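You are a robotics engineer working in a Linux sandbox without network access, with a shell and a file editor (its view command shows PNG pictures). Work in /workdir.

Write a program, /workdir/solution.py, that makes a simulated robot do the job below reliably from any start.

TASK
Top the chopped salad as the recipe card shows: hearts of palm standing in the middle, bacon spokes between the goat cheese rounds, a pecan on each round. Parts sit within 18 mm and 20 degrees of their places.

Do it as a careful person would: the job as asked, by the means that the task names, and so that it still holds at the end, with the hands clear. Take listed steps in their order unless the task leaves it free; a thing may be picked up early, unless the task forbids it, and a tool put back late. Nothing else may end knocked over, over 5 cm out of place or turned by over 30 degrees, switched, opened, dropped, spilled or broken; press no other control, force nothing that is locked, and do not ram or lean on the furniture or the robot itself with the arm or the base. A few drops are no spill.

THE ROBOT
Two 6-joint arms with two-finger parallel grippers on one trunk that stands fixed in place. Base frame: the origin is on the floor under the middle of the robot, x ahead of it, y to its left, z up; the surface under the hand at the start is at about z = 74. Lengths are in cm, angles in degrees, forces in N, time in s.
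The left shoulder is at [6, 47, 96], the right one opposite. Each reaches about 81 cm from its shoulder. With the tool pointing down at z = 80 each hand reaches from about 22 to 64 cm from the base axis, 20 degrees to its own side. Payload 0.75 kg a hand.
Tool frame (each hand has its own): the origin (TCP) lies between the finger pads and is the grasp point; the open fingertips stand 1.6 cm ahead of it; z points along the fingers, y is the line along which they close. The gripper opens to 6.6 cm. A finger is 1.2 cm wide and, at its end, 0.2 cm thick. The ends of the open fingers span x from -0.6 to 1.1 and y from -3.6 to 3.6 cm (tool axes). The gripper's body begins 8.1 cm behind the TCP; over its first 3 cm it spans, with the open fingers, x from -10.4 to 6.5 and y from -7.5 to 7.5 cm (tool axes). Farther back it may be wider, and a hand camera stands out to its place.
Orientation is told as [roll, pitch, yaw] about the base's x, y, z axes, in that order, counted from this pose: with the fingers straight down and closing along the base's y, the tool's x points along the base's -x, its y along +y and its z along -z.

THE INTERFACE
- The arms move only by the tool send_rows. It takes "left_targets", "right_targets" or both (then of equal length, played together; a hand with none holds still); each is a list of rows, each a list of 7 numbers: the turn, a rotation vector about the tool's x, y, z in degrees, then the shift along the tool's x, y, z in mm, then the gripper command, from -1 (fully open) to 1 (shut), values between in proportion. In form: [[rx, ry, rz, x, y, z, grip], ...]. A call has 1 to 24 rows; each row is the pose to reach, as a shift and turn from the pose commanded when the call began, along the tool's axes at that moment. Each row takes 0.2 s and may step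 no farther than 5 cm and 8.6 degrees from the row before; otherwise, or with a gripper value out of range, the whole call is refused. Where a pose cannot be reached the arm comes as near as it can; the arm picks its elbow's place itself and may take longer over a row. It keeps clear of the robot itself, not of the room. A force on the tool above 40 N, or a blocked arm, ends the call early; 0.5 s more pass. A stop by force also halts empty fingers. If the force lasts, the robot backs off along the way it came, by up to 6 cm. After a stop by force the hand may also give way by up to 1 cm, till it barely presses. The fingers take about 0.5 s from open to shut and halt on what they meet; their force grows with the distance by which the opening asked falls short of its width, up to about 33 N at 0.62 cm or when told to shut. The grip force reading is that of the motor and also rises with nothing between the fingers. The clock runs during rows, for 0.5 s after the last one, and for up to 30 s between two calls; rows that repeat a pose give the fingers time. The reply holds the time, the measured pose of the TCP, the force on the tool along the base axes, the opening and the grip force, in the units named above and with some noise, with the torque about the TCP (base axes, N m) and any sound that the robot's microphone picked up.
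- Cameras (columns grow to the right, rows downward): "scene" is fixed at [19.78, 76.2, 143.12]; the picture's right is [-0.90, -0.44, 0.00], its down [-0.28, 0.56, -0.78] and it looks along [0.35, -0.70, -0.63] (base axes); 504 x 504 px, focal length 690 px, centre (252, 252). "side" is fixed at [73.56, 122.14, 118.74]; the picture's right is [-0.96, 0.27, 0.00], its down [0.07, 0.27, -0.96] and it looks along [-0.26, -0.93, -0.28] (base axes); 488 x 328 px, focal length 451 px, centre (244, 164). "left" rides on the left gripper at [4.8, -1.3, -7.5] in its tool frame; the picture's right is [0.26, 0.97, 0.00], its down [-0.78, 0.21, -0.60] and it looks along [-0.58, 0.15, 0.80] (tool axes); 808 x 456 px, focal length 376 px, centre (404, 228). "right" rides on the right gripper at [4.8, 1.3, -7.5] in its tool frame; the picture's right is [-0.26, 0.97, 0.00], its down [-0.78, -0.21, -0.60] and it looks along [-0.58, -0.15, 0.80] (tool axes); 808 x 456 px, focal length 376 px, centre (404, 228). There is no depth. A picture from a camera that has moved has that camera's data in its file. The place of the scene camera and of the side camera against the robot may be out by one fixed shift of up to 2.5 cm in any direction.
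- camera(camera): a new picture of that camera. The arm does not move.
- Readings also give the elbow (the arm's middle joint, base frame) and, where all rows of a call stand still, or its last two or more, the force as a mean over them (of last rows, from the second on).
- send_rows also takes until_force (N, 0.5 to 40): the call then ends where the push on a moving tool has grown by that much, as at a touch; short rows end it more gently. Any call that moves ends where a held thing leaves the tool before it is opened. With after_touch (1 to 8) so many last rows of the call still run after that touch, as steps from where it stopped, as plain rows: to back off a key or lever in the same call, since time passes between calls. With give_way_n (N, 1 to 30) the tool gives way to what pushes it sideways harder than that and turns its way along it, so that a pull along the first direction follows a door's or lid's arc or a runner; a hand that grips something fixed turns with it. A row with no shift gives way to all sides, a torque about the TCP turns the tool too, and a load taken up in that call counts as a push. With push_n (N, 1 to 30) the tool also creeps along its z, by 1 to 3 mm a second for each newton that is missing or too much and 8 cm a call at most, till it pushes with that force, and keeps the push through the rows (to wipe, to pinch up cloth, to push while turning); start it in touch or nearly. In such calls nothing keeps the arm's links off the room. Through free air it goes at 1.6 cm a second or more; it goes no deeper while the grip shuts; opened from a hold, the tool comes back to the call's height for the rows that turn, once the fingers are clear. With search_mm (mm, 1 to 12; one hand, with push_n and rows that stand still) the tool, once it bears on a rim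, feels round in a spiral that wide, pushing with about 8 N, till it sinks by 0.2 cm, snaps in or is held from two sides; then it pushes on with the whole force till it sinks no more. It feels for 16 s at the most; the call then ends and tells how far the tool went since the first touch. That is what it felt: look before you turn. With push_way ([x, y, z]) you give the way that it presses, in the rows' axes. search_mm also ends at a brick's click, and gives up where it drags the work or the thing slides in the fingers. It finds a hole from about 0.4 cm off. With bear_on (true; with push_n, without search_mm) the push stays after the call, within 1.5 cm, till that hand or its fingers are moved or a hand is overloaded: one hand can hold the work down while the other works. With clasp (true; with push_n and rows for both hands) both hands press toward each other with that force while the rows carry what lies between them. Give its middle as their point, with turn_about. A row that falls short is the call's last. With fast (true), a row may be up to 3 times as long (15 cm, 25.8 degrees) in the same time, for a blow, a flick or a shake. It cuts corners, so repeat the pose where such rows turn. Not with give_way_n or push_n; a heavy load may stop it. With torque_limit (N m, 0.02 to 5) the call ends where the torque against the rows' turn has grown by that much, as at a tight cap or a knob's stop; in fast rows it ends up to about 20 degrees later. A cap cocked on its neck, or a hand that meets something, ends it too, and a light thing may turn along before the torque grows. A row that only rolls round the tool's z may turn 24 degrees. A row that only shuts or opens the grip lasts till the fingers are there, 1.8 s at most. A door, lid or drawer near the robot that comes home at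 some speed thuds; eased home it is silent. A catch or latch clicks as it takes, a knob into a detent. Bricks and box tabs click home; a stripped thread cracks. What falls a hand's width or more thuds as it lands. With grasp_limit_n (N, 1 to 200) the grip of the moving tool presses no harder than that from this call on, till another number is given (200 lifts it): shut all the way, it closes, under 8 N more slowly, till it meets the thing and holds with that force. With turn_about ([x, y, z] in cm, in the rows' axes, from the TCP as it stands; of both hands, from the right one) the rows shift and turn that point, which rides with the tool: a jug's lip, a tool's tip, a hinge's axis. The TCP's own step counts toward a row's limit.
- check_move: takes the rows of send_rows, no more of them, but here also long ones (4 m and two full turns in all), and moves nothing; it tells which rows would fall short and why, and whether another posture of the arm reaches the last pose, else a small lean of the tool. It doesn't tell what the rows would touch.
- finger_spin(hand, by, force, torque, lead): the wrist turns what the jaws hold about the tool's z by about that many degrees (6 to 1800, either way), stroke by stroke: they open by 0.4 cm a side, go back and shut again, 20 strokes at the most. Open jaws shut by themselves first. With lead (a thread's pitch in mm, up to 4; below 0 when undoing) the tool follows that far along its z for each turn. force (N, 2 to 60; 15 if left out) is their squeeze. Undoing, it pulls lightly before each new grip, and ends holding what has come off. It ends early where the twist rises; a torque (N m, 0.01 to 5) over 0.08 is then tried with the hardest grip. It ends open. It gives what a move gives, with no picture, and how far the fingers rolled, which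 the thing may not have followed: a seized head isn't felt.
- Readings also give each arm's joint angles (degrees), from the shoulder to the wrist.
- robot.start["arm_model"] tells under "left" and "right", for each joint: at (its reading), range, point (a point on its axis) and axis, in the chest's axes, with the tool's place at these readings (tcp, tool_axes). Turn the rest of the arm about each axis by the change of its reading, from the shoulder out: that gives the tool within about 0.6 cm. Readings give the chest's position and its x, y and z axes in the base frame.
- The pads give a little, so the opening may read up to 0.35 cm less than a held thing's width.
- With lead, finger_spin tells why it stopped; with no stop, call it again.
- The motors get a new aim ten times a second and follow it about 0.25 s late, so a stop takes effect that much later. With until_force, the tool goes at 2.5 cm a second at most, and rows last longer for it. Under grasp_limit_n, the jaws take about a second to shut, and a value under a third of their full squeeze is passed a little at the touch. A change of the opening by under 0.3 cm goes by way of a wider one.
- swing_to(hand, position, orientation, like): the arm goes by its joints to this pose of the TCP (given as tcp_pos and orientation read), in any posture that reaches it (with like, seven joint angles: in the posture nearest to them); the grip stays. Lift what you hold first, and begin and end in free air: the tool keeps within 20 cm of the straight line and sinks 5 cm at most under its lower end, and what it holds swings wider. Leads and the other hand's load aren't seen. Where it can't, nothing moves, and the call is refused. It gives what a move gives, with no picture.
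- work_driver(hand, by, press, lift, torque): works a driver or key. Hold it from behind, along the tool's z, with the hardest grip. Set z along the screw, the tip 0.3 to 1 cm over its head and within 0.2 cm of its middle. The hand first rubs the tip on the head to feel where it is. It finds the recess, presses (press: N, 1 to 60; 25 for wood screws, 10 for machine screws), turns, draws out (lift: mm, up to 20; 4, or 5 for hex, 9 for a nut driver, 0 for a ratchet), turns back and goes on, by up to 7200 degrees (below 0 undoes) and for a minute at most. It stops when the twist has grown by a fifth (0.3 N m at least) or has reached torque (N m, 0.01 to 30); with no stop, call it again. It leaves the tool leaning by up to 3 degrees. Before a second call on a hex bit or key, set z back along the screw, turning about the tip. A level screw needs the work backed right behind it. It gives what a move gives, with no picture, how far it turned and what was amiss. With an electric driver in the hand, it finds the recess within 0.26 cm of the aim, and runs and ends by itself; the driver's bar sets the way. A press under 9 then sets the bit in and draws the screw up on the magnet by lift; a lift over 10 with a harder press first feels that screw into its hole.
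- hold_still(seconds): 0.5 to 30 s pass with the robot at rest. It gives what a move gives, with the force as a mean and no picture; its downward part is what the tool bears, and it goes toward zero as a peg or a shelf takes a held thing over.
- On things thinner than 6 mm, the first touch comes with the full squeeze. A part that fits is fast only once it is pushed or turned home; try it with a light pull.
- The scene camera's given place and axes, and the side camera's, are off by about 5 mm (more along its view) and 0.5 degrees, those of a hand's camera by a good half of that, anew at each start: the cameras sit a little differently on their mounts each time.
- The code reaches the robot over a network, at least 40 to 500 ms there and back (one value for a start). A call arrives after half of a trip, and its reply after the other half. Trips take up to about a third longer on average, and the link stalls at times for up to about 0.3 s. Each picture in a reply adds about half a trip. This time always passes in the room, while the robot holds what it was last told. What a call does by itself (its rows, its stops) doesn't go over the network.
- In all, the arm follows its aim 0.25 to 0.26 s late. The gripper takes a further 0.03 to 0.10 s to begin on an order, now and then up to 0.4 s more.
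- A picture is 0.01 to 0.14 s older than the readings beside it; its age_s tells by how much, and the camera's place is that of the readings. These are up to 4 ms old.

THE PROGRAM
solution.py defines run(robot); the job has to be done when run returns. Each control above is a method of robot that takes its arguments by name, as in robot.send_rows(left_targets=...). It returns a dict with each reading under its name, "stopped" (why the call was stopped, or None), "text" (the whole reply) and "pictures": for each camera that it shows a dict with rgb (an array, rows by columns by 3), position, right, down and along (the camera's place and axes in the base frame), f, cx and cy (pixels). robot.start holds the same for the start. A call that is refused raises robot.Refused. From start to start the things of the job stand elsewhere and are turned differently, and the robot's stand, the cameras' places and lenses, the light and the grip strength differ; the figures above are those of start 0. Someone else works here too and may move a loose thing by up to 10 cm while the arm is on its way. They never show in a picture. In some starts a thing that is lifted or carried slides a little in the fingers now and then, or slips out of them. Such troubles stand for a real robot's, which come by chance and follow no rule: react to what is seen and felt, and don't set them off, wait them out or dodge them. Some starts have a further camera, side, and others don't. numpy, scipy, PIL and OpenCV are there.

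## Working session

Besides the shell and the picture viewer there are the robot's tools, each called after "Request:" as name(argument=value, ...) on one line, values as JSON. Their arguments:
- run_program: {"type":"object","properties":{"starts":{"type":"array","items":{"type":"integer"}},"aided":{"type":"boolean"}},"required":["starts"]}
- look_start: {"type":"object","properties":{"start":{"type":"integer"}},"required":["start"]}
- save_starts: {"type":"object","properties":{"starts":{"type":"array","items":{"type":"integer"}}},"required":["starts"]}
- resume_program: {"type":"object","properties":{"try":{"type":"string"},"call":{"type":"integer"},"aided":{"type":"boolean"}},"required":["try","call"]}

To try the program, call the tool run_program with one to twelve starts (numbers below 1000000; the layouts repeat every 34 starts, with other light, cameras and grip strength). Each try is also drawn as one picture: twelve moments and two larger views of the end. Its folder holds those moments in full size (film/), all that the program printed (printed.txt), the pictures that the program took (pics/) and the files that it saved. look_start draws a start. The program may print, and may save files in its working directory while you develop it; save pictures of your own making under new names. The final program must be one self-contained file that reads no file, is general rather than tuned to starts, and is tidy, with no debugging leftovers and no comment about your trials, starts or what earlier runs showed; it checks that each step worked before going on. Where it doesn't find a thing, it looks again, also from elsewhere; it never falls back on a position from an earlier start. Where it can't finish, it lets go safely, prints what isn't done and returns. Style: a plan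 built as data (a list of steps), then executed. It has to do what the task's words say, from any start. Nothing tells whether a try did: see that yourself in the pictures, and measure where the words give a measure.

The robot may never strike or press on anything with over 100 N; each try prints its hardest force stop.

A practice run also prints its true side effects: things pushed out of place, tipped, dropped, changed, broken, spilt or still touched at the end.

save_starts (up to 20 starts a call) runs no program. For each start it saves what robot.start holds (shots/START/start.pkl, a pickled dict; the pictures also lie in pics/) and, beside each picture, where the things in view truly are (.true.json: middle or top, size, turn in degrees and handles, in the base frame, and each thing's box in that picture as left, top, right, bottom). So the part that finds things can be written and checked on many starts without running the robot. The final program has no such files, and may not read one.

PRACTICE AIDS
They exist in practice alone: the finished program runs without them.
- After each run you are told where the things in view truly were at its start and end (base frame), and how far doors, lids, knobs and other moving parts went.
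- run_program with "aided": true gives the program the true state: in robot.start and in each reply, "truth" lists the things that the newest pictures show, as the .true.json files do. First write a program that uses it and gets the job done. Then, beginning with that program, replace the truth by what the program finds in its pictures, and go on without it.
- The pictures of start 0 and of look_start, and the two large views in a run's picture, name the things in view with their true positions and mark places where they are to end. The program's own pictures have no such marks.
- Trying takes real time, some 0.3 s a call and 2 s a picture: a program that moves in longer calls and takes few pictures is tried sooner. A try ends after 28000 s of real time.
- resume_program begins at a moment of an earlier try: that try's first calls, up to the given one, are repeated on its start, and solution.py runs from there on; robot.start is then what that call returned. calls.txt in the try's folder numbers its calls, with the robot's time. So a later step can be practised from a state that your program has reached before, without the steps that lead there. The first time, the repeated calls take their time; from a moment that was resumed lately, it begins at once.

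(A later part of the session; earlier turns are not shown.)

View /workdir/runs/002_start1/pics/000_scene.png

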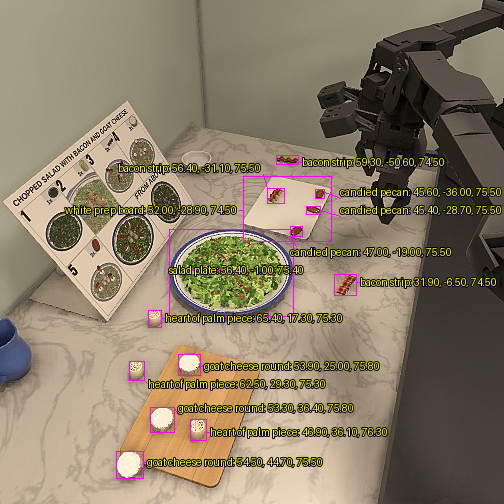

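```bash
cd /workdir; mkdir -p dev; cat > dev/tab.py <<'E'
import json,glob,pickle,numpy as np
from PIL import Image
for s in range(40):
    d=pickle.load(open(f'shots/{s}/start.pkl','rb'))
    th={}
    for f in glob.glob(f'shots/{s}/pics/*.true.json'):
        for t in json.load(open(f))['things']:
            th[(t['name'],tuple(t['centre']))]=t
    print('==',s,list(d['pictures']),[d['pictures'][c]['rgb'].shape[:2] for c in d['pictures']],[d['pictures'][c]['f'] for c in d['pictures']],d['pictures']['scene']['position'],d['chest position'])
    by={}
    for (n,c),t in sorted(th.items()):
        by.setdefault(n,[]).append(f"({c[0]:.0f},{c[1]:.0f},{t['foot_top_z'][0]:.1f} y{t['yaw']:.0f}"+(f" t{t['tilt']}" if t['tilt'] else '')+")")
    sz={n:t['size'] for (n,c),t in th.items()}
    print('   '+' | '.join(f"{n.split()[0]}{sz[n] if s<3 else ''} "+''.join(v) for n,v in by.items()))
E
python3 dev/tab.py
```

```text
== 0 ['scene', 'right', 'left', 'side'] [(504, 504), (456, 808), (456, 808), (328, 488)] [689.8, 375.9, 375.9, 450.6] [ 19.78  76.2  143.12] [0.02, 0.01, 95.98]
   bacon[6.2, 2.2, 1.0] (50,-13,75.0 y84)(52,-29,75.0 y80)(58,-40,74.0 y45) | candied[3.6, 2.1, 0.9] (45,-16,75.0 y27)(46,-32,75.0 y178)(46,-24,75.0 y-5) | goat[3.8, 3.8, 1.6] (59,29,75.0 y-13)(61,36,75.0 y-21)(63,43,75.0 y-9) | heart[2.4, 2.4, 2.6] (27,14,74.0 y-11)(35,15,74.0 y-135)(53,27,75.0 y159) | maple[23.0, 17.0, 1.0] (57,37,74.0 y-106) | salad[27.0, 26.6, 2.8] (54,5,74.0 y-90) | white[23.0, 17.0, 1.0] (51,-24,74.0 y-90)
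== 1 ['scene', 'right', 'left', 'side'] [(504, 504), (456, 808), (456, 808), (328, 488)] [489.9, 375.9, 375.9, 450.6] [ 25.01  71.68 149.76] [-0.02, -0.02, 95.98]
   bacon[6.2, 2.2, 1.0] (32,-6,74.0 y-105)(56,-31,75.0 y83)(59,-51,74.0 y-175) | candied[3.6, 2.1, 0.9] (45,-29,75.0 y173)(46,-36,75.0 y93)(47,-19,75.0 y71) | goat[3.8, 3.8, 1.6] (53,36,75.0 y-85)(54,25,75.0 y6)(54,45,73.8 y-9 t23) | heart[2.4, 2.4, 2.6] (47,36,75.0 y75)(62,29,74.0 y-24)(65,17,74.0 y130) | salad[27.0, 26.6, 2.8] (56,-1,74.0 y-88) | white[23.0, 17.0, 1.0] (52,-29,74.0 y-91)
== 2 ['scene', 'right', 'left', 'side'] [(504, 504), (456, 808), (456, 808), (328, 488)] [514.3, 375.9, 375.9, 450.6] [ 43.77  84.84 141.93] [0.0, -0.0, 96.01]
   bacon[6.2, 2.2, 1.0] (34,-38,74.0 y-171)(58,-19,75.0 y34)(60,-25,74.0 y-159 t18) | candied[3.6, 2.1, 0.9] (46,-24,75.0 y-9)(46,-19,75.0 y13)(48,-33,75.0 y9) | goat[3.8, 3.8, 1.6] (54,24,75.0 y81)(55,34,75.0 y-5)(65,49,74.0 y-24) | heart[2.4, 2.4, 2.6] (29,36,74.0 y-92)(35,14,74.0 y106)(45,37,75.0 y-9) | maple[23.0, 17.0, 1.0] (51,34,74.0 y-90) | salad[27.0, 26.6, 2.8] (54,6,74.0 y-91) | white[23.0, 17.0, 1.0] (52,-25,74.0 y-84)
== 3 ['scene', 'right', 'left', 'side'] [(504, 504), (456, 808), (456, 808), (328, 488)] [390.0, 375.9, 375.9, 450.6] [ 80.54  45.87 167.83] [0.02, -0.01, 95.99]
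   bacon (56,-43,74.0 y102)(59,-15,75.0 y127)(68,-13,74.0 y-93) | candied (46,-24,75.0 y-5)(46,-16,75.0 y7)(48,-31,75.0 y30) | goat (44,26,75.0 y120)(49,37,75.0 y45)(50,45,73.8 y9 t21) | heart (33,44,73.8 y68 t90)(42,34,75.0 y92)(60,32,74.0 y29) | maple (42,34,74.0 y-107) | salad (58,5,74.0 y-90) | white (51,-24,74.0 y-90)
== 4 ['scene', 'right', 'left', 'side'] [(504, 504), (456, 808), (456, 808), (328, 488)] [491.2, 375.9, 375.9, 450.6] [ 26.2   56.8  155.73] [-0.02, 0.01, 95.99]
   bacon (48,-43,74.0 y10 t31)(49,-24,75.0 y-92)(60,-37,74.0 y54 t28) | candied (42,-23,75.0 y-68)(43,-31,75.0 y8)(44,-38,75.0 y16) | goat (64,19,75.0 y95)(67,27,75.0 y-28)(70,34,75.0 y-16) | heart (30,18,74.0 y-77)(39,17,74.0 y-57)(42,36,74.0 y117) | salad (56,-2,74.0 y-90) | white (47,-30,74.0 y-77)
== 5 ['scene', 'right', 'left', 'side'] [(504, 504), (456, 808), (456, 808), (328, 488)] [692.4, 375.9, 375.9, 450.6] [ 76.36  81.66 178.61] [0.0, -0.01, 96.0]
   bacon (37,1,74.0 y-13)(55,-52,74.0 y32)(64,-23,74.0 y67) | candied (42,-42,75.0 y1)(42,-23,73.8 y96 t40)(44,-33,75.0 y103) | goat (47,18,75.0 y-6)(48,25,75.0 y-14)(49,32,75.0 y-2) | heart (35,22,75.0 y-144)(58,37,74.0 y-80)(64,33,74.0 y-59) | maple (44,26,74.0 y-99) | salad (58,-4,74.0 y-92) | white (47,-35,74.0 y-92)
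== 6 ['scene', 'right', 'left', 'side'] [(504, 504), (456, 808), (456, 808), (328, 488)] [489.1, 375.9, 375.9, 450.6] [ 23.7   64.09 154.72] [0.0, -0.0, 96.0]
   bacon (30,-39,74.0 y-106)(53,-25,75.0 y-167)(64,-42,74.0 y-168) | candied (44,-35,75.0 y-40)(45,-27,75.0 y8)(46,-41,75.0 y4) | goat (44,29,75.0 y13)(44,22,75.0 y1)(45,15,75.0 y9) | heart (33,35,73.8 y-177 t90)(61,21,74.0 y44)(70,27,74.0 y-34) | maple (40,21,74.0 y-84) | salad (58,-7,74.0 y-91) | white (50,-34,74.0 y-89)
== 7 ['scene', 'right', 'left', 'side'] [(504, 504), (456, 808), (456, 808), (328, 488)] [437.4, 375.9, 375.9, 394.2] [ 26.35  51.93 164.98] [0.02, 0.01, 96.01]
   bacon (31,-8,74.0 y69)(59,-44,75.0 y171)(59,-25,75.0 y-135) | candied (49,-32,75.0 y-15)(49,-39,75.0 y88)(50,-20,73.7 y178 t50) | goat (47,41,75.0 y48)(51,34,75.0 y13)(53,27,75.0 y21) | heart (38,41,75.0 y-21)(46,27,75.0 y74)(69,18,74.0 y15) | maple (47,33,74.0 y-72) | salad (50,1,74.0 y-92) | white (53,-33,74.0 y-100)
== 8 ['scene', 'right', 'left', 'side'] [(504, 504), (456, 808), (456, 808), (328, 488)] [692.4, 375.9, 375.9, 450.6] [ 33.16  83.39 185.  ] [0.01, -0.0, 96.0]
   bacon (28,-18,74.0 y-158)(40,-49,74.0 y-124)(68,-19,74.0 y-57) | candied (46,-36,75.0 y3)(46,-26,75.0 y-108)(47,-17,73.7 y-113 t40) | goat (49,41,75.0 y-166)(52,32,75.0 y15)(55,26,75.0 y23) | heart (62,28,73.9 y-72 t90)(71,22,74.0 y49)(75,26,74.0 y86) | maple (48,31,74.0 y-70) | salad (54,1,74.0 y-2) | white (51,-28,74.0 y-90)
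== 9 ['scene', 'right', 'left', 'side'] [(504, 504), (456, 808), (456, 808), (328, 488)] [509.1, 375.9, 375.9, 450.6] [ 17.01  72.03 138.03] [-0.02, -0.0, 96.02]
   bacon (31,1,74.0 y178)(55,-18,74.0 y-3 t10)(65,-24,74.0 y-169) | candied (40,-16,75.0 y-21)(40,-27,75.0 y8)(43,-34,75.0 y70) | goat (51,36,75.0 y1)(52,29,75.0 y9)(64,40,74.0 y140) | heart (34,42,74.0 y91)(37,11,74.0 y-118)(47,26,75.0 y-158) | maple (47,36,74.0 y-84) | salad (55,5,74.0 y-86) | white (45,-26,74.0 y-77)
== 10 ['scene', 'right', 'left', 'side'] [(504, 504), (456, 808), (456, 808), (328, 488)] [532.6, 375.9, 375.9, 450.6] [ 63.31  70.38 141.19] [-0.0, -0.0, 96.01]
   bacon (34,-22,74.0 y62)(58,-48,74.0 y-92 t16)(67,-30,74.0 y96) | candied (44,-29,75.0 y12)(45,-34,75.0 y-70)(46,-39,75.0 y164) | goat (55,16,75.0 y3)(55,24,75.0 y-5)(55,31,75.0 y7) | heart (43,20,75.0 y143)(54,38,74.0 y-171)(74,26,74.0 y56) | maple (51,24,74.0 y-90) | salad (57,-4,74.0 y-86) | white (49,-36,74.0 y-85)
== 11 ['scene', 'right', 'left', 'side'] [(504, 504), (456, 808), (456, 808), (328, 488)] [653.1, 375.9, 375.9, 432.3] [  1.24  78.08 194.54] [0.01, 0.0, 96.0]
   bacon (29,-15,74.0 y-30)(39,-39,74.0 y-159)(69,-30,74.0 y-138 t10) | candied (50,-20,75.0 y22)(53,-25,75.0 y-108)(54,-34,75.0 y18) | goat (48,50,74.0 y-19)(61,36,75.0 y12)(63,30,75.0 y20) | heart (33,44,74.0 y29)(42,31,74.0 y-22)(53,33,75.0 y-63) | maple (57,35,74.0 y-73) | salad (58,6,74.0 y-86) | white (57,-26,74.0 y-75)
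== 12 ['scene', 'right', 'left', 'side'] [(504, 504), (456, 808), (456, 808), (328, 488)] [692.4, 375.9, 375.9, 450.6] [ 72.81 148.14 183.47] [0.02, 0.0, 96.0]
   bacon (38,-23,74.0 y-93)(73,-27,74.0 y148) | candied (46,-15,75.0 y8)(46,-22,75.0 y-4)(46,-30,75.0 y4) | goat (55,32,75.0 y-3)(56,43,75.0 y-86)(57,24,75.0 y-108) | heart (36,40,74.0 y71)(39,38,73.5 y-90 t90)(67,39,74.0 y-157) | maple (51,32,74.0 y-88) | salad (56,5,74.0 y-91) | white (51,-22,74.0 y-89)
== 13 ['scene', 'right', 'left', 'side'] [(504, 504), (456, 808), (456, 808), (328, 488)] [505.4, 375.9, 375.9, 450.6] [ 20.27  72.9  143.22] [0.0, 0.01, 96.01]
   bacon (35,-37,74.0 y-40)(46,-41,74.0 y28)(59,-15,75.0 y-129) | candied (46,-31,75.0 y3)(46,-24,75.0 y-5)(46,-16,75.0 y7) | goat (57,36,75.0 y-16)(57,30,75.0 y165)(59,42,75.0 y111) | heart (36,22,74.0 y-38)(45,37,75.0 y-111)(54,26,75.0 y45) | salad (54,4,74.0 y89) | white (51,-24,74.0 y-90)
== 14 ['scene', 'right', 'left', 'side'] [(504, 504), (456, 808), (456, 808), (328, 488)] [692.4, 375.9, 375.9, 407.2] [ 17.03 104.29 152.58] [0.0, -0.01, 96.01]
   bacon (60,-26,75.0 y99)(62,-16,75.0 y-1)(67,-24,75.0 y-35) | candied (53,-21,75.0 y144)(53,-15,73.5 y-150 t55)(57,-34,75.0 y20) | goat (53,22,73.8 y-78 t32)(54,29,75.0 y48)(55,41,75.0 y7) | heart (31,10,74.0 y-6)(40,25,74.0 y6)(70,40,74.0 y48) | maple (51,34,74.0 y-90) | salad (54,5,74.0 y-90) | white (60,-25,74.0 y-73)
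== 15 ['scene', 'right', 'left', 'side'] [(504, 504), (456, 808), (456, 808), (328, 488)] [559.8, 375.9, 375.9, 450.6] [ 31.57  87.73 138.45] [0.01, 0.02, 95.98]
   bacon (40,-30,74.0 y140)(59,-36,75.0 y-93)(60,-44,75.0 y-126) | candied (50,-39,75.0 y1)(50,-32,75.0 y-7)(52,-20,73.5 y-22 t47) | goat (51,22,75.0 y2)(52,29,75.0 y-6)(58,50,74.0 y-129) | heart (43,34,75.0 y-83)(60,22,74.0 y-162)(68,25,74.0 y-148) | maple (48,29,74.0 y-91) | salad (56,1,74.0 y-87) | white (55,-32,74.0 y-92)
== 16 ['scene', 'right', 'left', 'side'] [(504, 504), (456, 808), (456, 808), (328, 488)] [692.4, 375.9, 375.9, 436.6] [ 61.33 110.87 162.86] [0.02, 0.0, 96.0]
   bacon (37,-30,74.0 y-147)(47,-39,74.0 y-20)(66,-15,74.0 y10) | candied (46,-13,75.0 y-106)(46,-31,75.0 y3)(46,-24,75.0 y-5) | goat (54,41,75.0 y25)(55,25,75.0 y1)(56,33,75.0 y68) | heart (35,19,74.0 y-1)(45,50,74.0 y161)(70,26,74.0 y-31) | maple (51,33,74.0 y-92) | salad (57,5,74.0 y-92) | white (51,-24,74.0 y-90)
== 17 ['scene', 'right', 'left', 'side'] [(504, 504), (456, 808), (456, 808), (328, 488)] [526.8, 375.9, 375.9, 411.0] [ 80.03  70.74 139.63] [0.0, 0.0, 96.0]
   bacon (39,-40,74.0 y93)(55,-26,75.0 y-166)(63,-18,74.0 y3) | candied (43,-15,75.0 y9)(44,-30,75.0 y5)(44,-22,75.0 y111) | goat (55,26,75.0 y3)(56,46,73.9 y84 t25)(56,39,75.0 y7) | heart (31,14,74.0 y94)(39,32,74.0 y-33)(64,24,74.0 y-16) | maple (51,34,74.0 y-90) | salad (54,6,74.0 y-91) | white (48,-22,74.0 y-88)
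== 18 ['scene', 'right', 'left', 'side'] [(504, 504), (456, 808), (456, 808), (328, 488)] [683.0, 375.9, 375.9, 450.6] [ 42.7   94.76 170.04] [0.01, -0.0, 96.0]
   bacon (47,-50,74.0 y-79 t11)(55,-30,74.0 y-33 t10)(74,-31,74.0 y31) | candied (38,-30,75.0 y16)(41,-39,75.0 y88)(41,-45,75.0 y12) | goat (54,14,75.0 y0)(54,21,75.0 y-8)(54,28,75.0 y4) | heart (36,31,74.0 y-173)(53,36,73.5 y174 t90)(66,14,74.0 y20) | maple (50,22,74.0 y-93) | salad (54,-6,74.0 y-90) | white (44,-37,74.0 y-81)
== 19 ['scene', 'right', 'left', 'side'] [(504, 504), (456, 808), (456, 808), (328, 488)] [541.1, 375.9, 375.9, 450.6] [ 65.64  83.11 140.44] [0.01, -0.01, 96.0]
   bacon (36,-18,74.0 y151)(58,-39,74.0 y-55 t32)(60,-26,75.0 y75) | candied (52,-27,75.0 y-178)(54,-20,75.0 y162)(57,-15,75.0 y22) | goat (51,26,75.0 y4)(51,32,75.0 y73)(52,49,73.9 y-86 t21) | heart (40,22,74.0 y-35)(49,44,75.0 y-45)(64,9,74.0 y-136) | maple (47,37,74.0 y-99) | salad (44,5,74.0 y-1) | white (58,-24,74.0 y-108)
== 20 ['scene', 'right', 'left', 'side'] [(504, 504), (456, 808), (456, 808), (328, 488)] [495.8, 375.9, 375.9, 450.6] [ 41.23  60.54 157.66] [0.01, -0.01, 95.99]
   bacon (32,-44,74.0 y-149)(53,-43,75.0 y9)(66,-26,74.0 y-8 t12) | candied (47,-41,75.0 y-13)(50,-32,75.0 y-61)(51,-27,75.0 y-9) | goat (48,39,75.0 y68)(48,28,75.0 y8)(50,21,75.0 y16) | heart (41,15,75.0 y-72)(63,26,74.0 y69)(68,30,74.0 y-73) | maple (44,27,74.0 y-77) | salad (44,-5,74.0 y-172) | white (54,-35,74.0 y-106)
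== 21 ['scene', 'right', 'left', 'side'] [(504, 504), (456, 808), (456, 808), (328, 488)] [692.4, 375.9, 375.9, 382.0] [  4.9  114.76 155.34] [0.0, -0.02, 96.0]
   bacon (37,-2,74.0 y-111)(56,-17,75.0 y18)(66,-41,74.0 y-72) | candied (44,-16,75.0 y5)(44,-24,75.0 y-86)(45,-31,75.0 y-76) | goat (60,54,74.0 y-98)(61,33,75.0 y3)(62,26,75.0 y11) | heart (34,24,74.0 y-18)(51,23,75.0 y135)(69,30,73.5 y-81 t90) | maple (57,33,74.0 y-82) | salad (54,4,74.0 y-90) | white (48,-23,74.0 y-92)
== 22 ['scene', 'right', 'left', 'side'] [(504, 504), (456, 808), (456, 808), (328, 488)] [504.4, 375.9, 375.9, 446.0] [ 28.    43.09 161.79] [0.0, -0.0, 96.01]
   bacon (39,-48,74.0 y-106)(59,-36,75.0 y-147)(73,-44,74.0 y119) | candied (51,-30,75.0 y-84)(52,-41,75.0 y-2)(52,-50,75.0 y-111) | goat (60,21,75.0 y-33)(60,11,75.0 y3)(70,24,74.0 y-57) | heart (31,20,74.0 y-164)(42,23,74.0 y-7)(44,4,74.0 y155) | maple (56,18,74.0 y-90) | salad (62,-10,74.0 y-91) | white (57,-41,74.0 y-87)
== 23 ['scene', 'right', 'left', 'side'] [(504, 504), (456, 808), (456, 808), (328, 488)] [489.4, 375.9, 375.9, 450.6] [ 61.25  76.74 154.79] [0.02, 0.01, 95.99]
   bacon (37,-33,74.0 y-38)(63,-43,74.0 y-50)(71,-32,74.0 y-89) | candied (46,-29,75.0 y-94)(46,-24,75.0 y-5)(47,-12,75.0 y37) | goat (55,26,75.0 y3)(55,34,75.0 y-5)(55,50,74.0 y110) | heart (33,24,74.0 y-141)(64,28,74.0 y37)(69,27,74.0 y3) | maple (51,34,74.0 y-90) | salad (47,6,74.0 y94) | white (51,-24,74.0 y-90)
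== 24 ['scene', 'right', 'left', 'side'] [(504, 504), (456, 808), (456, 808), (328, 488)] [459.6, 375.9, 375.9, 450.6] [ 30.41  83.08 142.4 ] [-0.01, 0.01, 96.01]
   bacon (35,-30,74.0 y145)(57,-40,74.0 y11)(70,-25,74.0 y-91) | candied (48,-14,75.0 y-98)(48,-23,75.0 y-109)(49,-31,75.0 y-29) | goat (54,23,75.0 y115)(55,34,75.0 y-5)(55,41,75.0 y7) | heart (29,23,74.0 y-84)(38,46,74.0 y-156)(64,21,74.0 y-93) | maple (51,34,74.0 y-90) | salad (52,4,74.0 y-90) | white (52,-23,74.0 y-89)
== 25 ['scene', 'right', 'left', 'side'] [(504, 504), (456, 808), (456, 808), (328, 488)] [573.5, 375.9, 375.9, 450.6] [ 20.93  73.46 144.06] [-0.0, -0.01, 96.01]
   bacon (35,-22,74.0 y-87)(57,-36,74.0 y61 t12)(67,-24,74.0 y-122) | candied (46,-16,75.0 y7)(47,-24,75.0 y-118)(47,-32,75.0 y-41) | goat (58,30,75.0 y2)(58,37,75.0 y-6)(59,43,75.0 y134) | heart (35,27,74.0 y99)(61,14,74.0 y95)(62,22,74.0 y125) | salad (42,5,74.0 y-7) | white (51,-24,74.0 y-90)
== 26 ['scene', 'right', 'left', 'side'] [(504, 504), (456, 808), (456, 808), (328, 488)] [514.5, 375.9, 375.9, 432.6] [ 14.34 -55.02 169.85] [-0.01, -0.01, 96.02]
   bacon (35,-40,74.0 y51)(40,-22,74.0 y22 t9)(72,-41,74.0 y-67) | candied (46,-28,75.0 y-5)(46,-21,75.0 y7)(47,-33,75.0 y-148) | goat (55,38,75.0 y12)(56,23,75.0 y8)(57,32,75.0 y105) | heart (37,24,74.0 y136)(62,40,74.0 y170)(67,32,74.0 y147) | salad (54,1,74.0 y-86) | white (51,-28,74.0 y-90)
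== 27 ['scene', 'right', 'left', 'side'] [(504, 504), (456, 808), (456, 808), (328, 488)] [692.4, 375.9, 375.9, 433.5] [-28.8   97.37 213.53] [-0.02, -0.0, 96.02]
   bacon (36,-5,74.0 y-53)(36,-13,74.0 y83)(54,-44,74.0 y-24) | candied (54,-23,75.0 y-3)(54,-30,75.0 y5)(55,-15,75.0 y31) | goat (58,34,75.0 y-34)(59,44,75.0 y145)(60,26,75.0 y3) | heart (41,22,74.0 y-167)(43,35,74.0 y-121)(68,46,74.0 y-87) | maple (56,34,74.0 y-90) | salad (58,5,74.0 y-90)
== 28 ['scene', 'right', 'left', 'side'] [(504, 504), (456, 808), (456, 808), (328, 488)] [497.0, 375.9, 375.9, 439.6] [ 70.13  62.04 163.21] [0.02, -0.0, 96.0]
   bacon (30,-8,74.0 y-34)(66,-40,74.0 y-127)(71,-19,74.0 y62) | candied (42,-26,75.0 y38)(43,-34,75.0 y0)(44,-19,75.0 y4) | goat (52,39,75.0 y23)(55,34,75.0 y131)(61,42,74.0 y124) | heart (43,46,75.0 y13)(45,28,75.0 y34)(49,34,75.0 y61) | maple (49,37,74.0 y-62) | salad (51,5,74.0 y-85) | white (48,-27,74.0 y-93)
== 29 ['scene', 'right', 'left', 'side'] [(504, 504), (456, 808), (456, 808), (328, 488)] [630.7, 375.9, 375.9, 395.4] [ 11.71  73.23 135.91] [-0.01, 0.01, 96.0]
   bacon (29,-2,74.0 y-101)(56,-29,75.0 y42)(63,-12,74.0 y50) | candied (44,-33,75.0 y23)(45,-27,75.0 y-6)(45,-20,75.0 y6) | goat (55,26,75.0 y3)(56,34,75.0 y-154)(56,46,73.7 y-37 t19) | heart (27,25,74.0 y114)(58,40,75.0 y48)(68,28,74.0 y4) | maple (51,34,74.0 y-90) | salad (53,6,74.0 y-92) | white (50,-27,74.0 y-91)
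== 30 ['scene', 'right', 'left', 'side'] [(504, 504), (456, 808), (456, 808), (328, 488)] [479.2, 375.9, 375.9, 450.6] [ 28.19  87.52 135.84] [0.0, -0.02, 96.0]
   bacon (29,-20,74.0 y110)(30,-8,74.0 y77)(70,-22,74.0 y66) | candied (46,-31,75.0 y3)(46,-24,75.0 y-5)(46,-16,75.0 y7) | goat (42,45,75.0 y-11)(43,34,75.0 y3)(45,28,75.0 y133) | heart (26,43,73.5 y-93 t90)(29,23,73.5 y-75 t90)(64,38,74.0 y-116) | maple (39,34,74.0 y-82) | salad (56,6,74.0 y-88) | white (51,-24,74.0 y-90)
== 31 ['scene', 'right', 'left', 'side'] [(504, 504), (456, 808), (456, 808), (328, 488)] [692.4, 375.9, 375.9, 395.2] [ -3.34 108.46 157.08] [-0.01, 0.01, 95.99]
   bacon (61,-29,75.0 y71)(62,-40,74.0 y61 t37)(69,-16,74.0 y139) | candied (49,-20,75.0 y11)(49,-27,75.0 y-1)(50,-33,75.0 y57) | goat (57,31,75.0 y0)(57,38,75.0 y-8)(57,45,75.0 y4) | heart (29,32,74.0 y130)(36,15,74.0 y124)(64,34,73.6 y-96 t90) | maple (53,38,74.0 y-93) | salad (54,5,74.0 y-93) | white (54,-27,74.0 y-86)
== 32 ['scene', 'right', 'left', 'side'] [(504, 504), (456, 808), (456, 808), (328, 488)] [680.0, 375.9, 375.9, 450.6] [ 66.19  93.19 181.85] [-0.01, -0.01, 95.99]
   bacon (57,-23,75.0 y15)(61,-40,74.0 y-162 t10)(63,-53,74.0 y78) | candied (35,-12,74.0 y-18)(45,-33,75.0 y-1)(45,-40,75.0 y7) | goat (56,24,75.0 y33)(57,14,75.0 y-59)(57,42,74.0 y22) | heart (35,18,74.0 y-42)(36,24,74.0 y76)(54,31,75.0 y85) | maple (51,24,74.0 y-90) | salad (53,-5,74.0 y-90) | white (49,-32,74.0 y-86)
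== 33 ['scene', 'right', 'left', 'side'] [(504, 504), (456, 808), (456, 808), (328, 488)] [692.4, 375.9, 375.9, 450.6] [ 23.17 104.7  165.53] [0.01, 0.01, 95.99]
   bacon (48,-17,75.0 y-60)(51,-27,75.0 y0)(65,-24,74.0 y64) | candied (42,-20,75.0 y12)(43,-28,75.0 y0)(43,-35,75.0 y8) | goat (54,48,75.0 y164)(59,38,75.0 y22)(65,29,75.0 y-1) | heart (31,38,74.0 y133)(39,28,74.0 y-102)(47,37,75.0 y-4) | salad (54,5,74.0 y-90) | white (47,-27,74.0 y-85)
== 34 ['scene', 'right', 'left', 'side'] [(504, 504), (456, 808), (456, 808), (328, 488)] [692.4, 375.9, 375.9, 450.6] [-57.34  85.32 199.56] [0.0, -0.01, 96.0]
   bacon (50,-13,75.0 y84)(52,-29,75.0 y80)(58,-40,74.0 y45) | candied (45,-16,75.0 y27)(46,-32,75.0 y178)(46,-24,75.0 y-5) | goat (59,29,75.0 y-13)(61,36,75.0 y-21)(63,43,75.0 y-9) | heart (27,14,74.0 y-11)(35,15,74.0 y-135)(53,27,75.0 y159) | maple (57,37,74.0 y-106) | salad (54,5,74.0 y-90) | white (51,-24,74.0 y-90)
== 35 ['scene', 'right', 'left', 'side'] [(504, 504), (456, 808), (456, 808), (328, 488)] [692.4, 375.9, 375.9, 449.6] [ -1.95  90.41 227.65] [0.01, -0.01, 95.98]
   bacon (32,-6,74.0 y-105)(56,-31,75.0 y83)(59,-51,74.0 y-175) | candied (45,-29,75.0 y173)(46,-36,75.0 y93)(47,-19,75.0 y71) | goat (53,36,75.0 y-85)(54,25,75.0 y6)(54,45,73.8 y-9 t23) | heart (47,36,75.0 y75)(62,29,74.0 y-24)(65,17,74.0 y130) | maple (50,32,74.0 y-87) | salad (56,-1,74.0 y-88) | white (52,-29,74.0 y-91)
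== 36 ['scene', 'right', 'left', 'side'] [(504, 504), (456, 808), (456, 808), (328, 488)] [684.5, 375.9, 375.9, 435.3] [ 68.02 102.38 174.15] [-0.02, 0.01, 96.0]
   bacon (34,-38,74.0 y-171)(58,-19,75.0 y34)(60,-25,74.0 y-159 t18) | candied (46,-24,75.0 y-9)(46,-19,75.0 y13)(48,-33,75.0 y9) | goat (54,24,75.0 y81)(55,34,75.0 y-5)(65,49,74.0 y-24) | heart (29,36,74.0 y-92)(35,14,74.0 y106)(45,37,75.0 y-9) | maple (51,34,74.0 y-90) | salad (54,6,74.0 y-91) | white (52,-25,74.0 y-84)
== 37 ['scene', 'right', 'left', 'side'] [(504, 504), (456, 808), (456, 808), (328, 488)] [639.9, 375.9, 375.9, 450.6] [  1.68  75.45 192.08] [0.01, 0.0, 95.99]
   bacon (56,-43,74.0 y101)(59,-15,75.0 y126)(68,-13,74.0 y-93) | candied (46,-24,75.0 y-5)(46,-16,75.0 y7)(48,-31,75.0 y30) | goat (44,26,75.0 y120)(49,36,75.0 y45)(50,45,73.8 y9 t21) | heart (33,44,73.8 y68 t90)(42,34,75.0 y92)(60,32,74.0 y29) | maple (42,34,74.0 y-107) | salad (58,5,74.0 y-90) | white (51,-24,74.0 y-90)
== 38 ['scene', 'right', 'left', 'side'] [(504, 504), (456, 808), (456, 808), (328, 488)] [480.7, 375.9, 375.9, 418.9] [ 62.3   65.46 147.79] [0.0, 0.0, 96.02]
   bacon (48,-43,74.0 y10 t31)(49,-24,75.0 y-92)(60,-37,74.0 y54 t28) | candied (42,-23,75.0 y-68)(43,-31,75.0 y8)(44,-38,75.0 y16) | goat (64,19,75.0 y95)(67,27,75.0 y-28)(70,34,75.0 y-16) | heart (30,18,74.0 y-77)(39,17,74.0 y-57)(42,36,74.0 y117) | maple (63,29,74.0 y-113) | salad (56,-2,74.0 y-90) | white (47,-30,74.0 y-77)
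== 39 ['scene', 'right', 'left', 'side'] [(504, 504), (456, 808), (456, 808), (328, 488)] [692.4, 375.9, 375.9, 417.7] [ -4.7   87.37 219.59] [-0.01, 0.01, 96.0]
   bacon (37,1,74.0 y-13)(55,-52,74.0 y32)(64,-23,74.0 y67) | candied (42,-42,75.0 y1)(42,-23,73.8 y96 t40)(44,-33,75.0 y103) | goat (47,18,75.0 y-6)(48,25,75.0 y-14)(49,32,75.0 y-2) | heart (35,22,75.0 y-144)(58,36,74.0 y-80)(64,33,74.0 y-59) | maple (44,26,74.0 y-99) | salad (58,-4,74.0 y-92) | white (47,-35,74.0 y-92)
```

```bash
cd /workdir; cat > dev/mont.py <<'E'
import sys,pickle,numpy as np,cv2
cam=sys.argv[1]; ss=[int(x) for x in sys.argv[3:]]
ims=[]
for s in ss:
    d=pickle.load(open(f'shots/{s}/start.pkl','rb'))
    im=d['pictures'][cam]['rgb'][:,:,::-1].copy()
    im=cv2.resize(im,(504,504) if cam=='scene' else (672,380))
    cv2.putText(im,str(s),(5,20),0,.7,(0,0,255),2); ims.append(im)
n=4 if cam=='scene' else 3
while len(ims)%n: ims.append(ims[0]*0)
cv2.imwrite(sys.argv[2],np.vstack([np.hstack(ims[i:i+n]) for i in range(0,len(ims),n)]))
E
python3 dev/mont.py scene dev/m1.png 0 1 2 3 4 5 6 7 8 9 10 11; python3 dev/mont.py scene dev/m2.png 12 13 14 15 16 17 18 19 20 21 22 23
```

```text
(no output)
```

View /workdir/dev/m1.png

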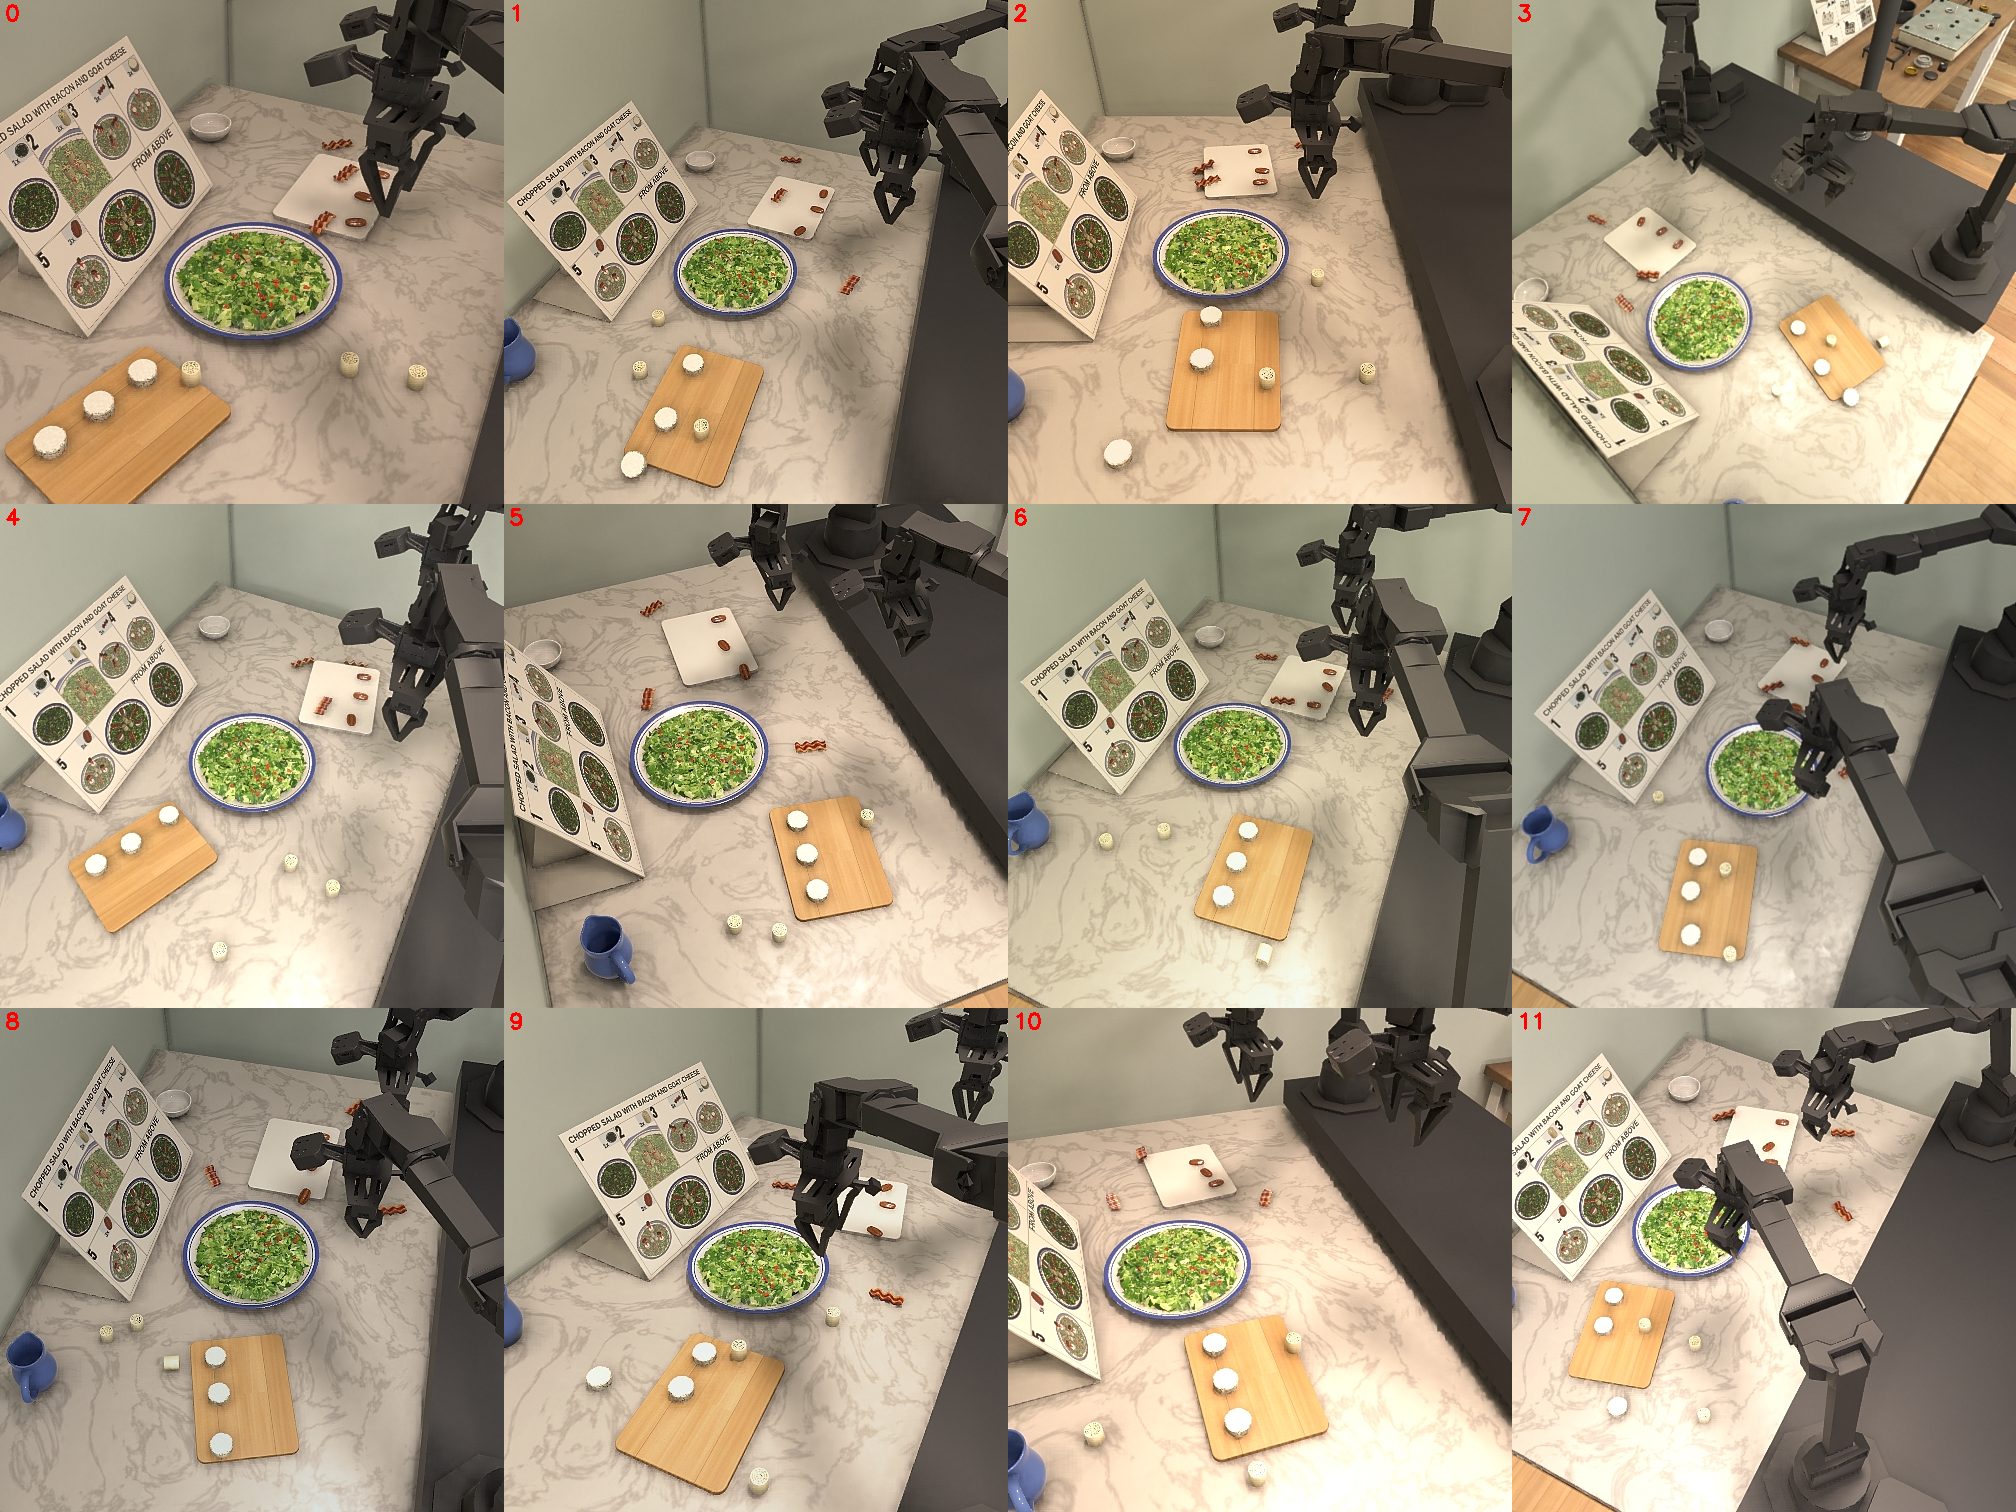

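```bash
cd /workdir; cat > dev/card.py <<'E'
import pickle,numpy as np,cv2
d=pickle.load(open('shots/0/start.pkl','rb'))
im=d['pictures']['scene']['rgb'][:,:,::-1]
cv2.imwrite('dev/c1.png',cv2.resize(im[20:350,0:230],None,fx=4,fy=4,interpolation=cv2.INTER_CUBIC))
im=d['pictures']['left']['rgb'][:,:,::-1]
cv2.imwrite('dev/c2.png',cv2.resize(im[::-1,::-1],None,fx=2,fy=2,interpolation=cv2.INTER_CUBIC))
E
python3 dev/card.py
```

```text
(no output)
```

View /workdir/dev/c1.png

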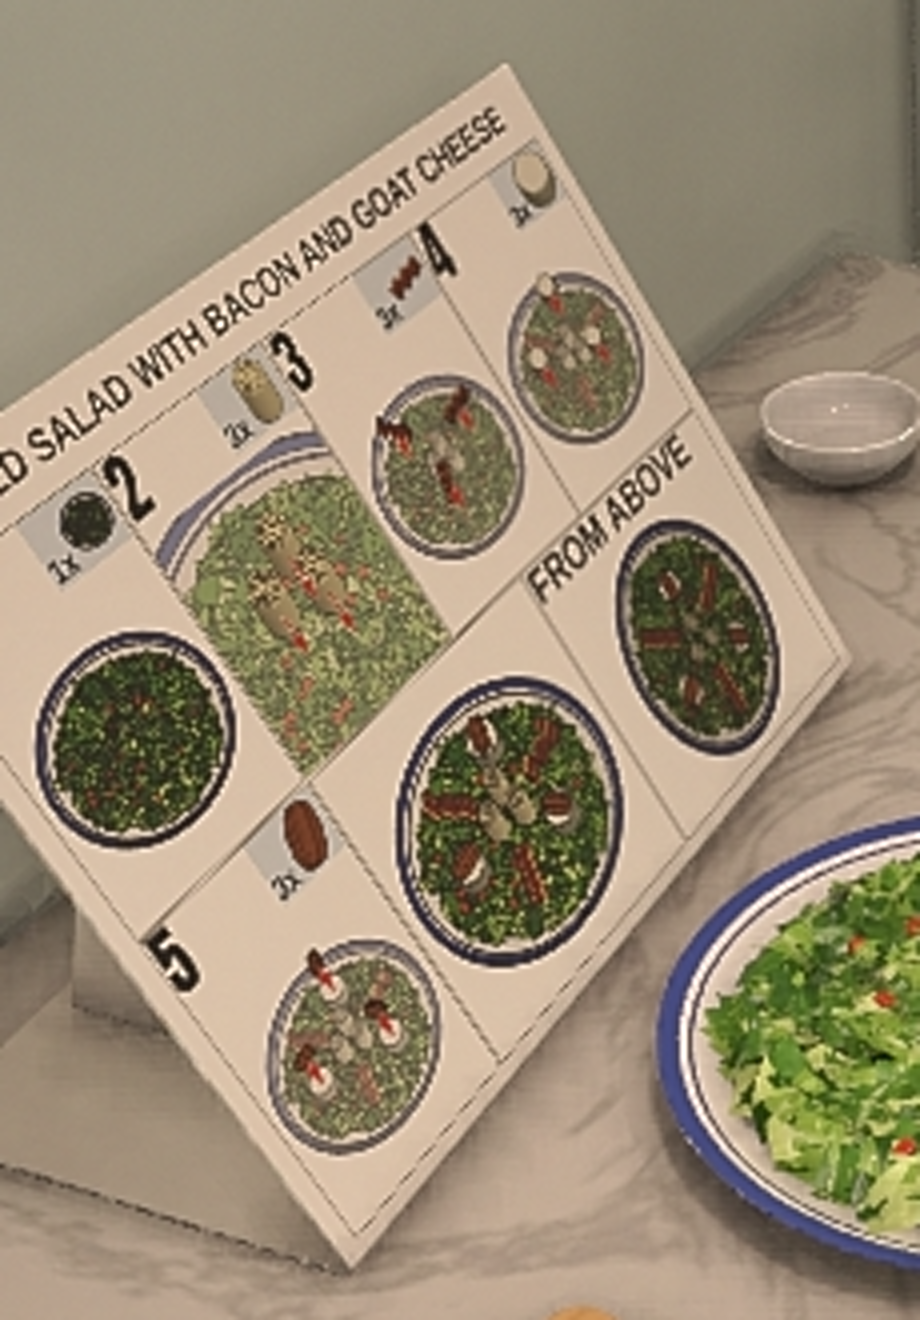

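View /workdir/dev/c2.png

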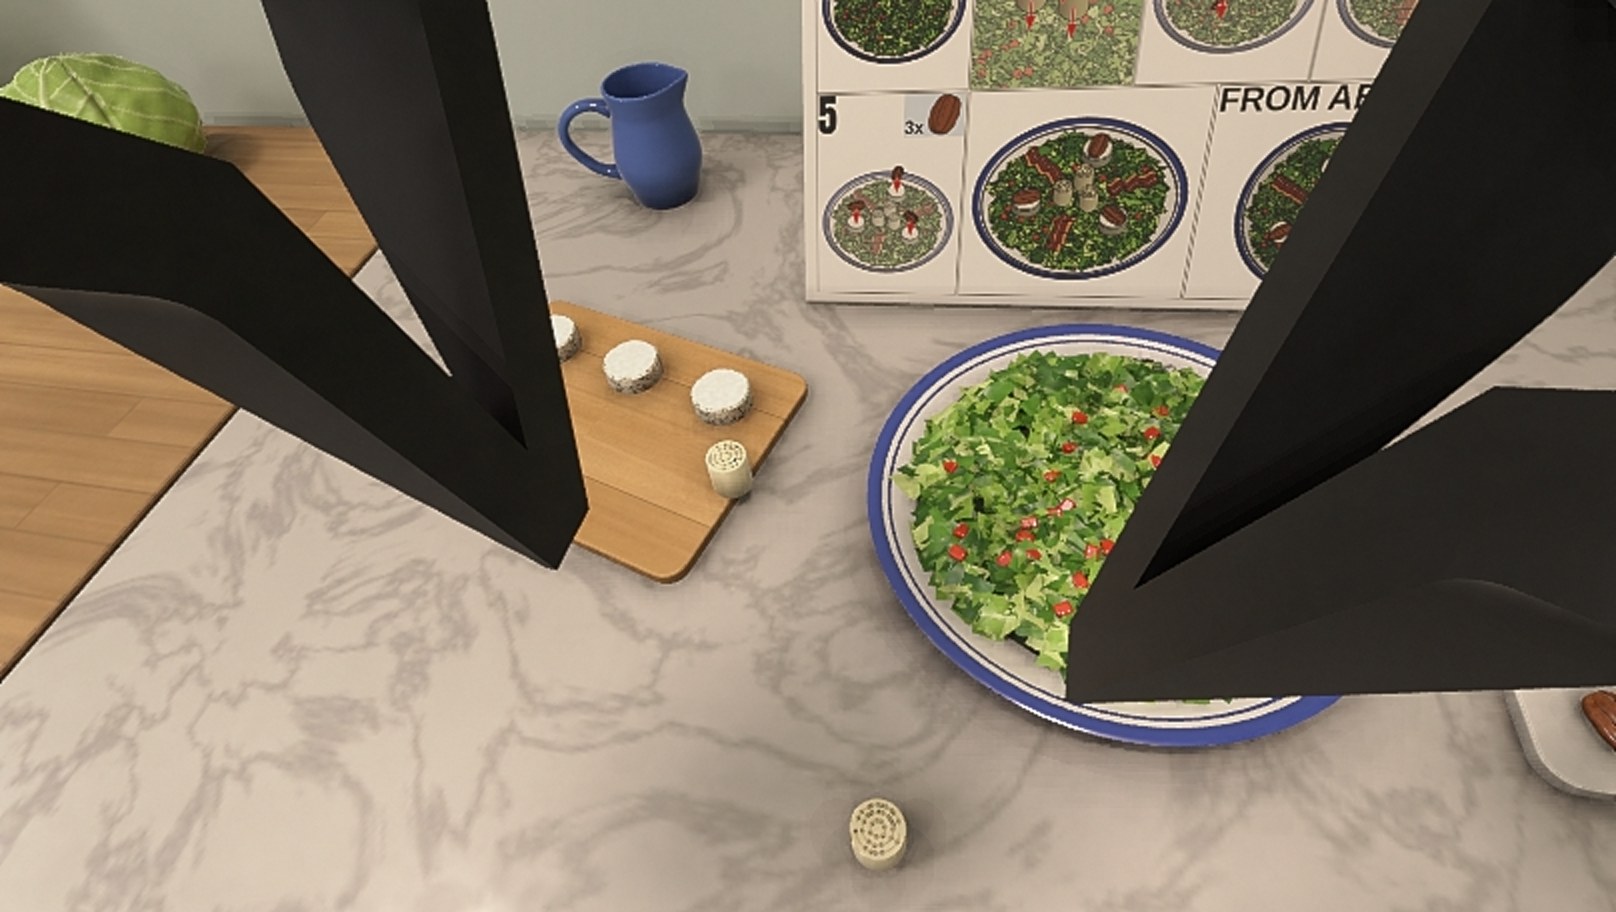

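```bash
cd /workdir; cat > dev/base.py <<'E'
import time, pickle
import numpy as np, cv2
from scipy.spatial.transform import Rotation as Rot
R0=np.diag([-1.,1,-1])
def ori(r,p,y): return Rot.from_euler('xyz',[r,p,y],degrees=True).as_matrix()@R0
class Arm:
    def __init__(s,robot,side):
        s.robot,s.side=robot,side; s.last=robot.start
        s.p,s.R=s.read(); s.g=-1
    def read(s):
        return np.array(s.last[s.side+'_tcp_pos'],float),ori(*s.last[s.side+'_orientation'])
    def rows(s,p,R,g,step=3.0,astep=8.0,hold=0):
        d=s.R.T@(np.asarray(p,float)-s.p)*10; rv=Rot.from_matrix(s.R.T@R).as_rotvec(degrees=True)
        n=int(max(1,np.ceil(np.linalg.norm(d)/10/step),np.ceil(np.linalg.norm(rv)/astep)))
        return [[*(rv*min(1,(i+1)/n)),*(d*min(1,(i+1)/n)),g] for i in range(n+hold)]
    def go(s,p,R=None,g=None,step=3.0,hold=0,**kw):
        R=s.R if R is None else R; g=s.g if g is None else g
        rows=[[float(x) for x in r] for r in s.rows(p,R,g,step,hold=hold)]
        t=time.time()
        s.last=s.robot.send_rows(**{s.side+'_targets':rows},**kw)
        s.p,s.R,s.g=np.array(p,float),R,g
        L=s.last;k=s.side
        print('go',k,np.round(p,2),len(rows),'->',L[k+'_tcp_pos'],L[k+'_orientation'],'F',L[k+'_contact_force'],'w',L[k+'_width'],L[k+'_finger_force'],L['stopped'],list(L['pictures']),'t',L['clock'],round(time.time()-t,1))
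        return s.last
E
cat dev/base.py > solution.py; cat >> solution.py <<'E'
def run(robot):
    print([a for a in dir(robot) if not a.startswith('_')])
    L=Arm(robot,'left'); R=Arm(robot,'right')
    r=R.go([35,-30,100],ori(0,0,0)); print(r['text']); print(list(r))
    L.go([52,2,98],ori(0,-30,-10)); r=robot.camera(camera='left'); print(r['text']); print(list(r))
    L.go([62,-8,92],ori(0,-30,-10),hold=2); r=robot.camera(camera='left')
    L.go([66,-8,87],ori(0,-30,-10),hold=2); r=robot.camera(camera='left')
    L.go([62,4,98],ori(0,-30,-10),hold=2); r=robot.camera(camera='left')
    L.go([42,4,98],ori(0,0,-10),hold=2); r=robot.camera(camera='left')
    r=robot.check_move(left_targets=[[0,0,0,-400,0,0,-1]]); print(r)
    r=robot.hold_still(seconds=1); print(r['text'])
E
```

```text
(no output)
```

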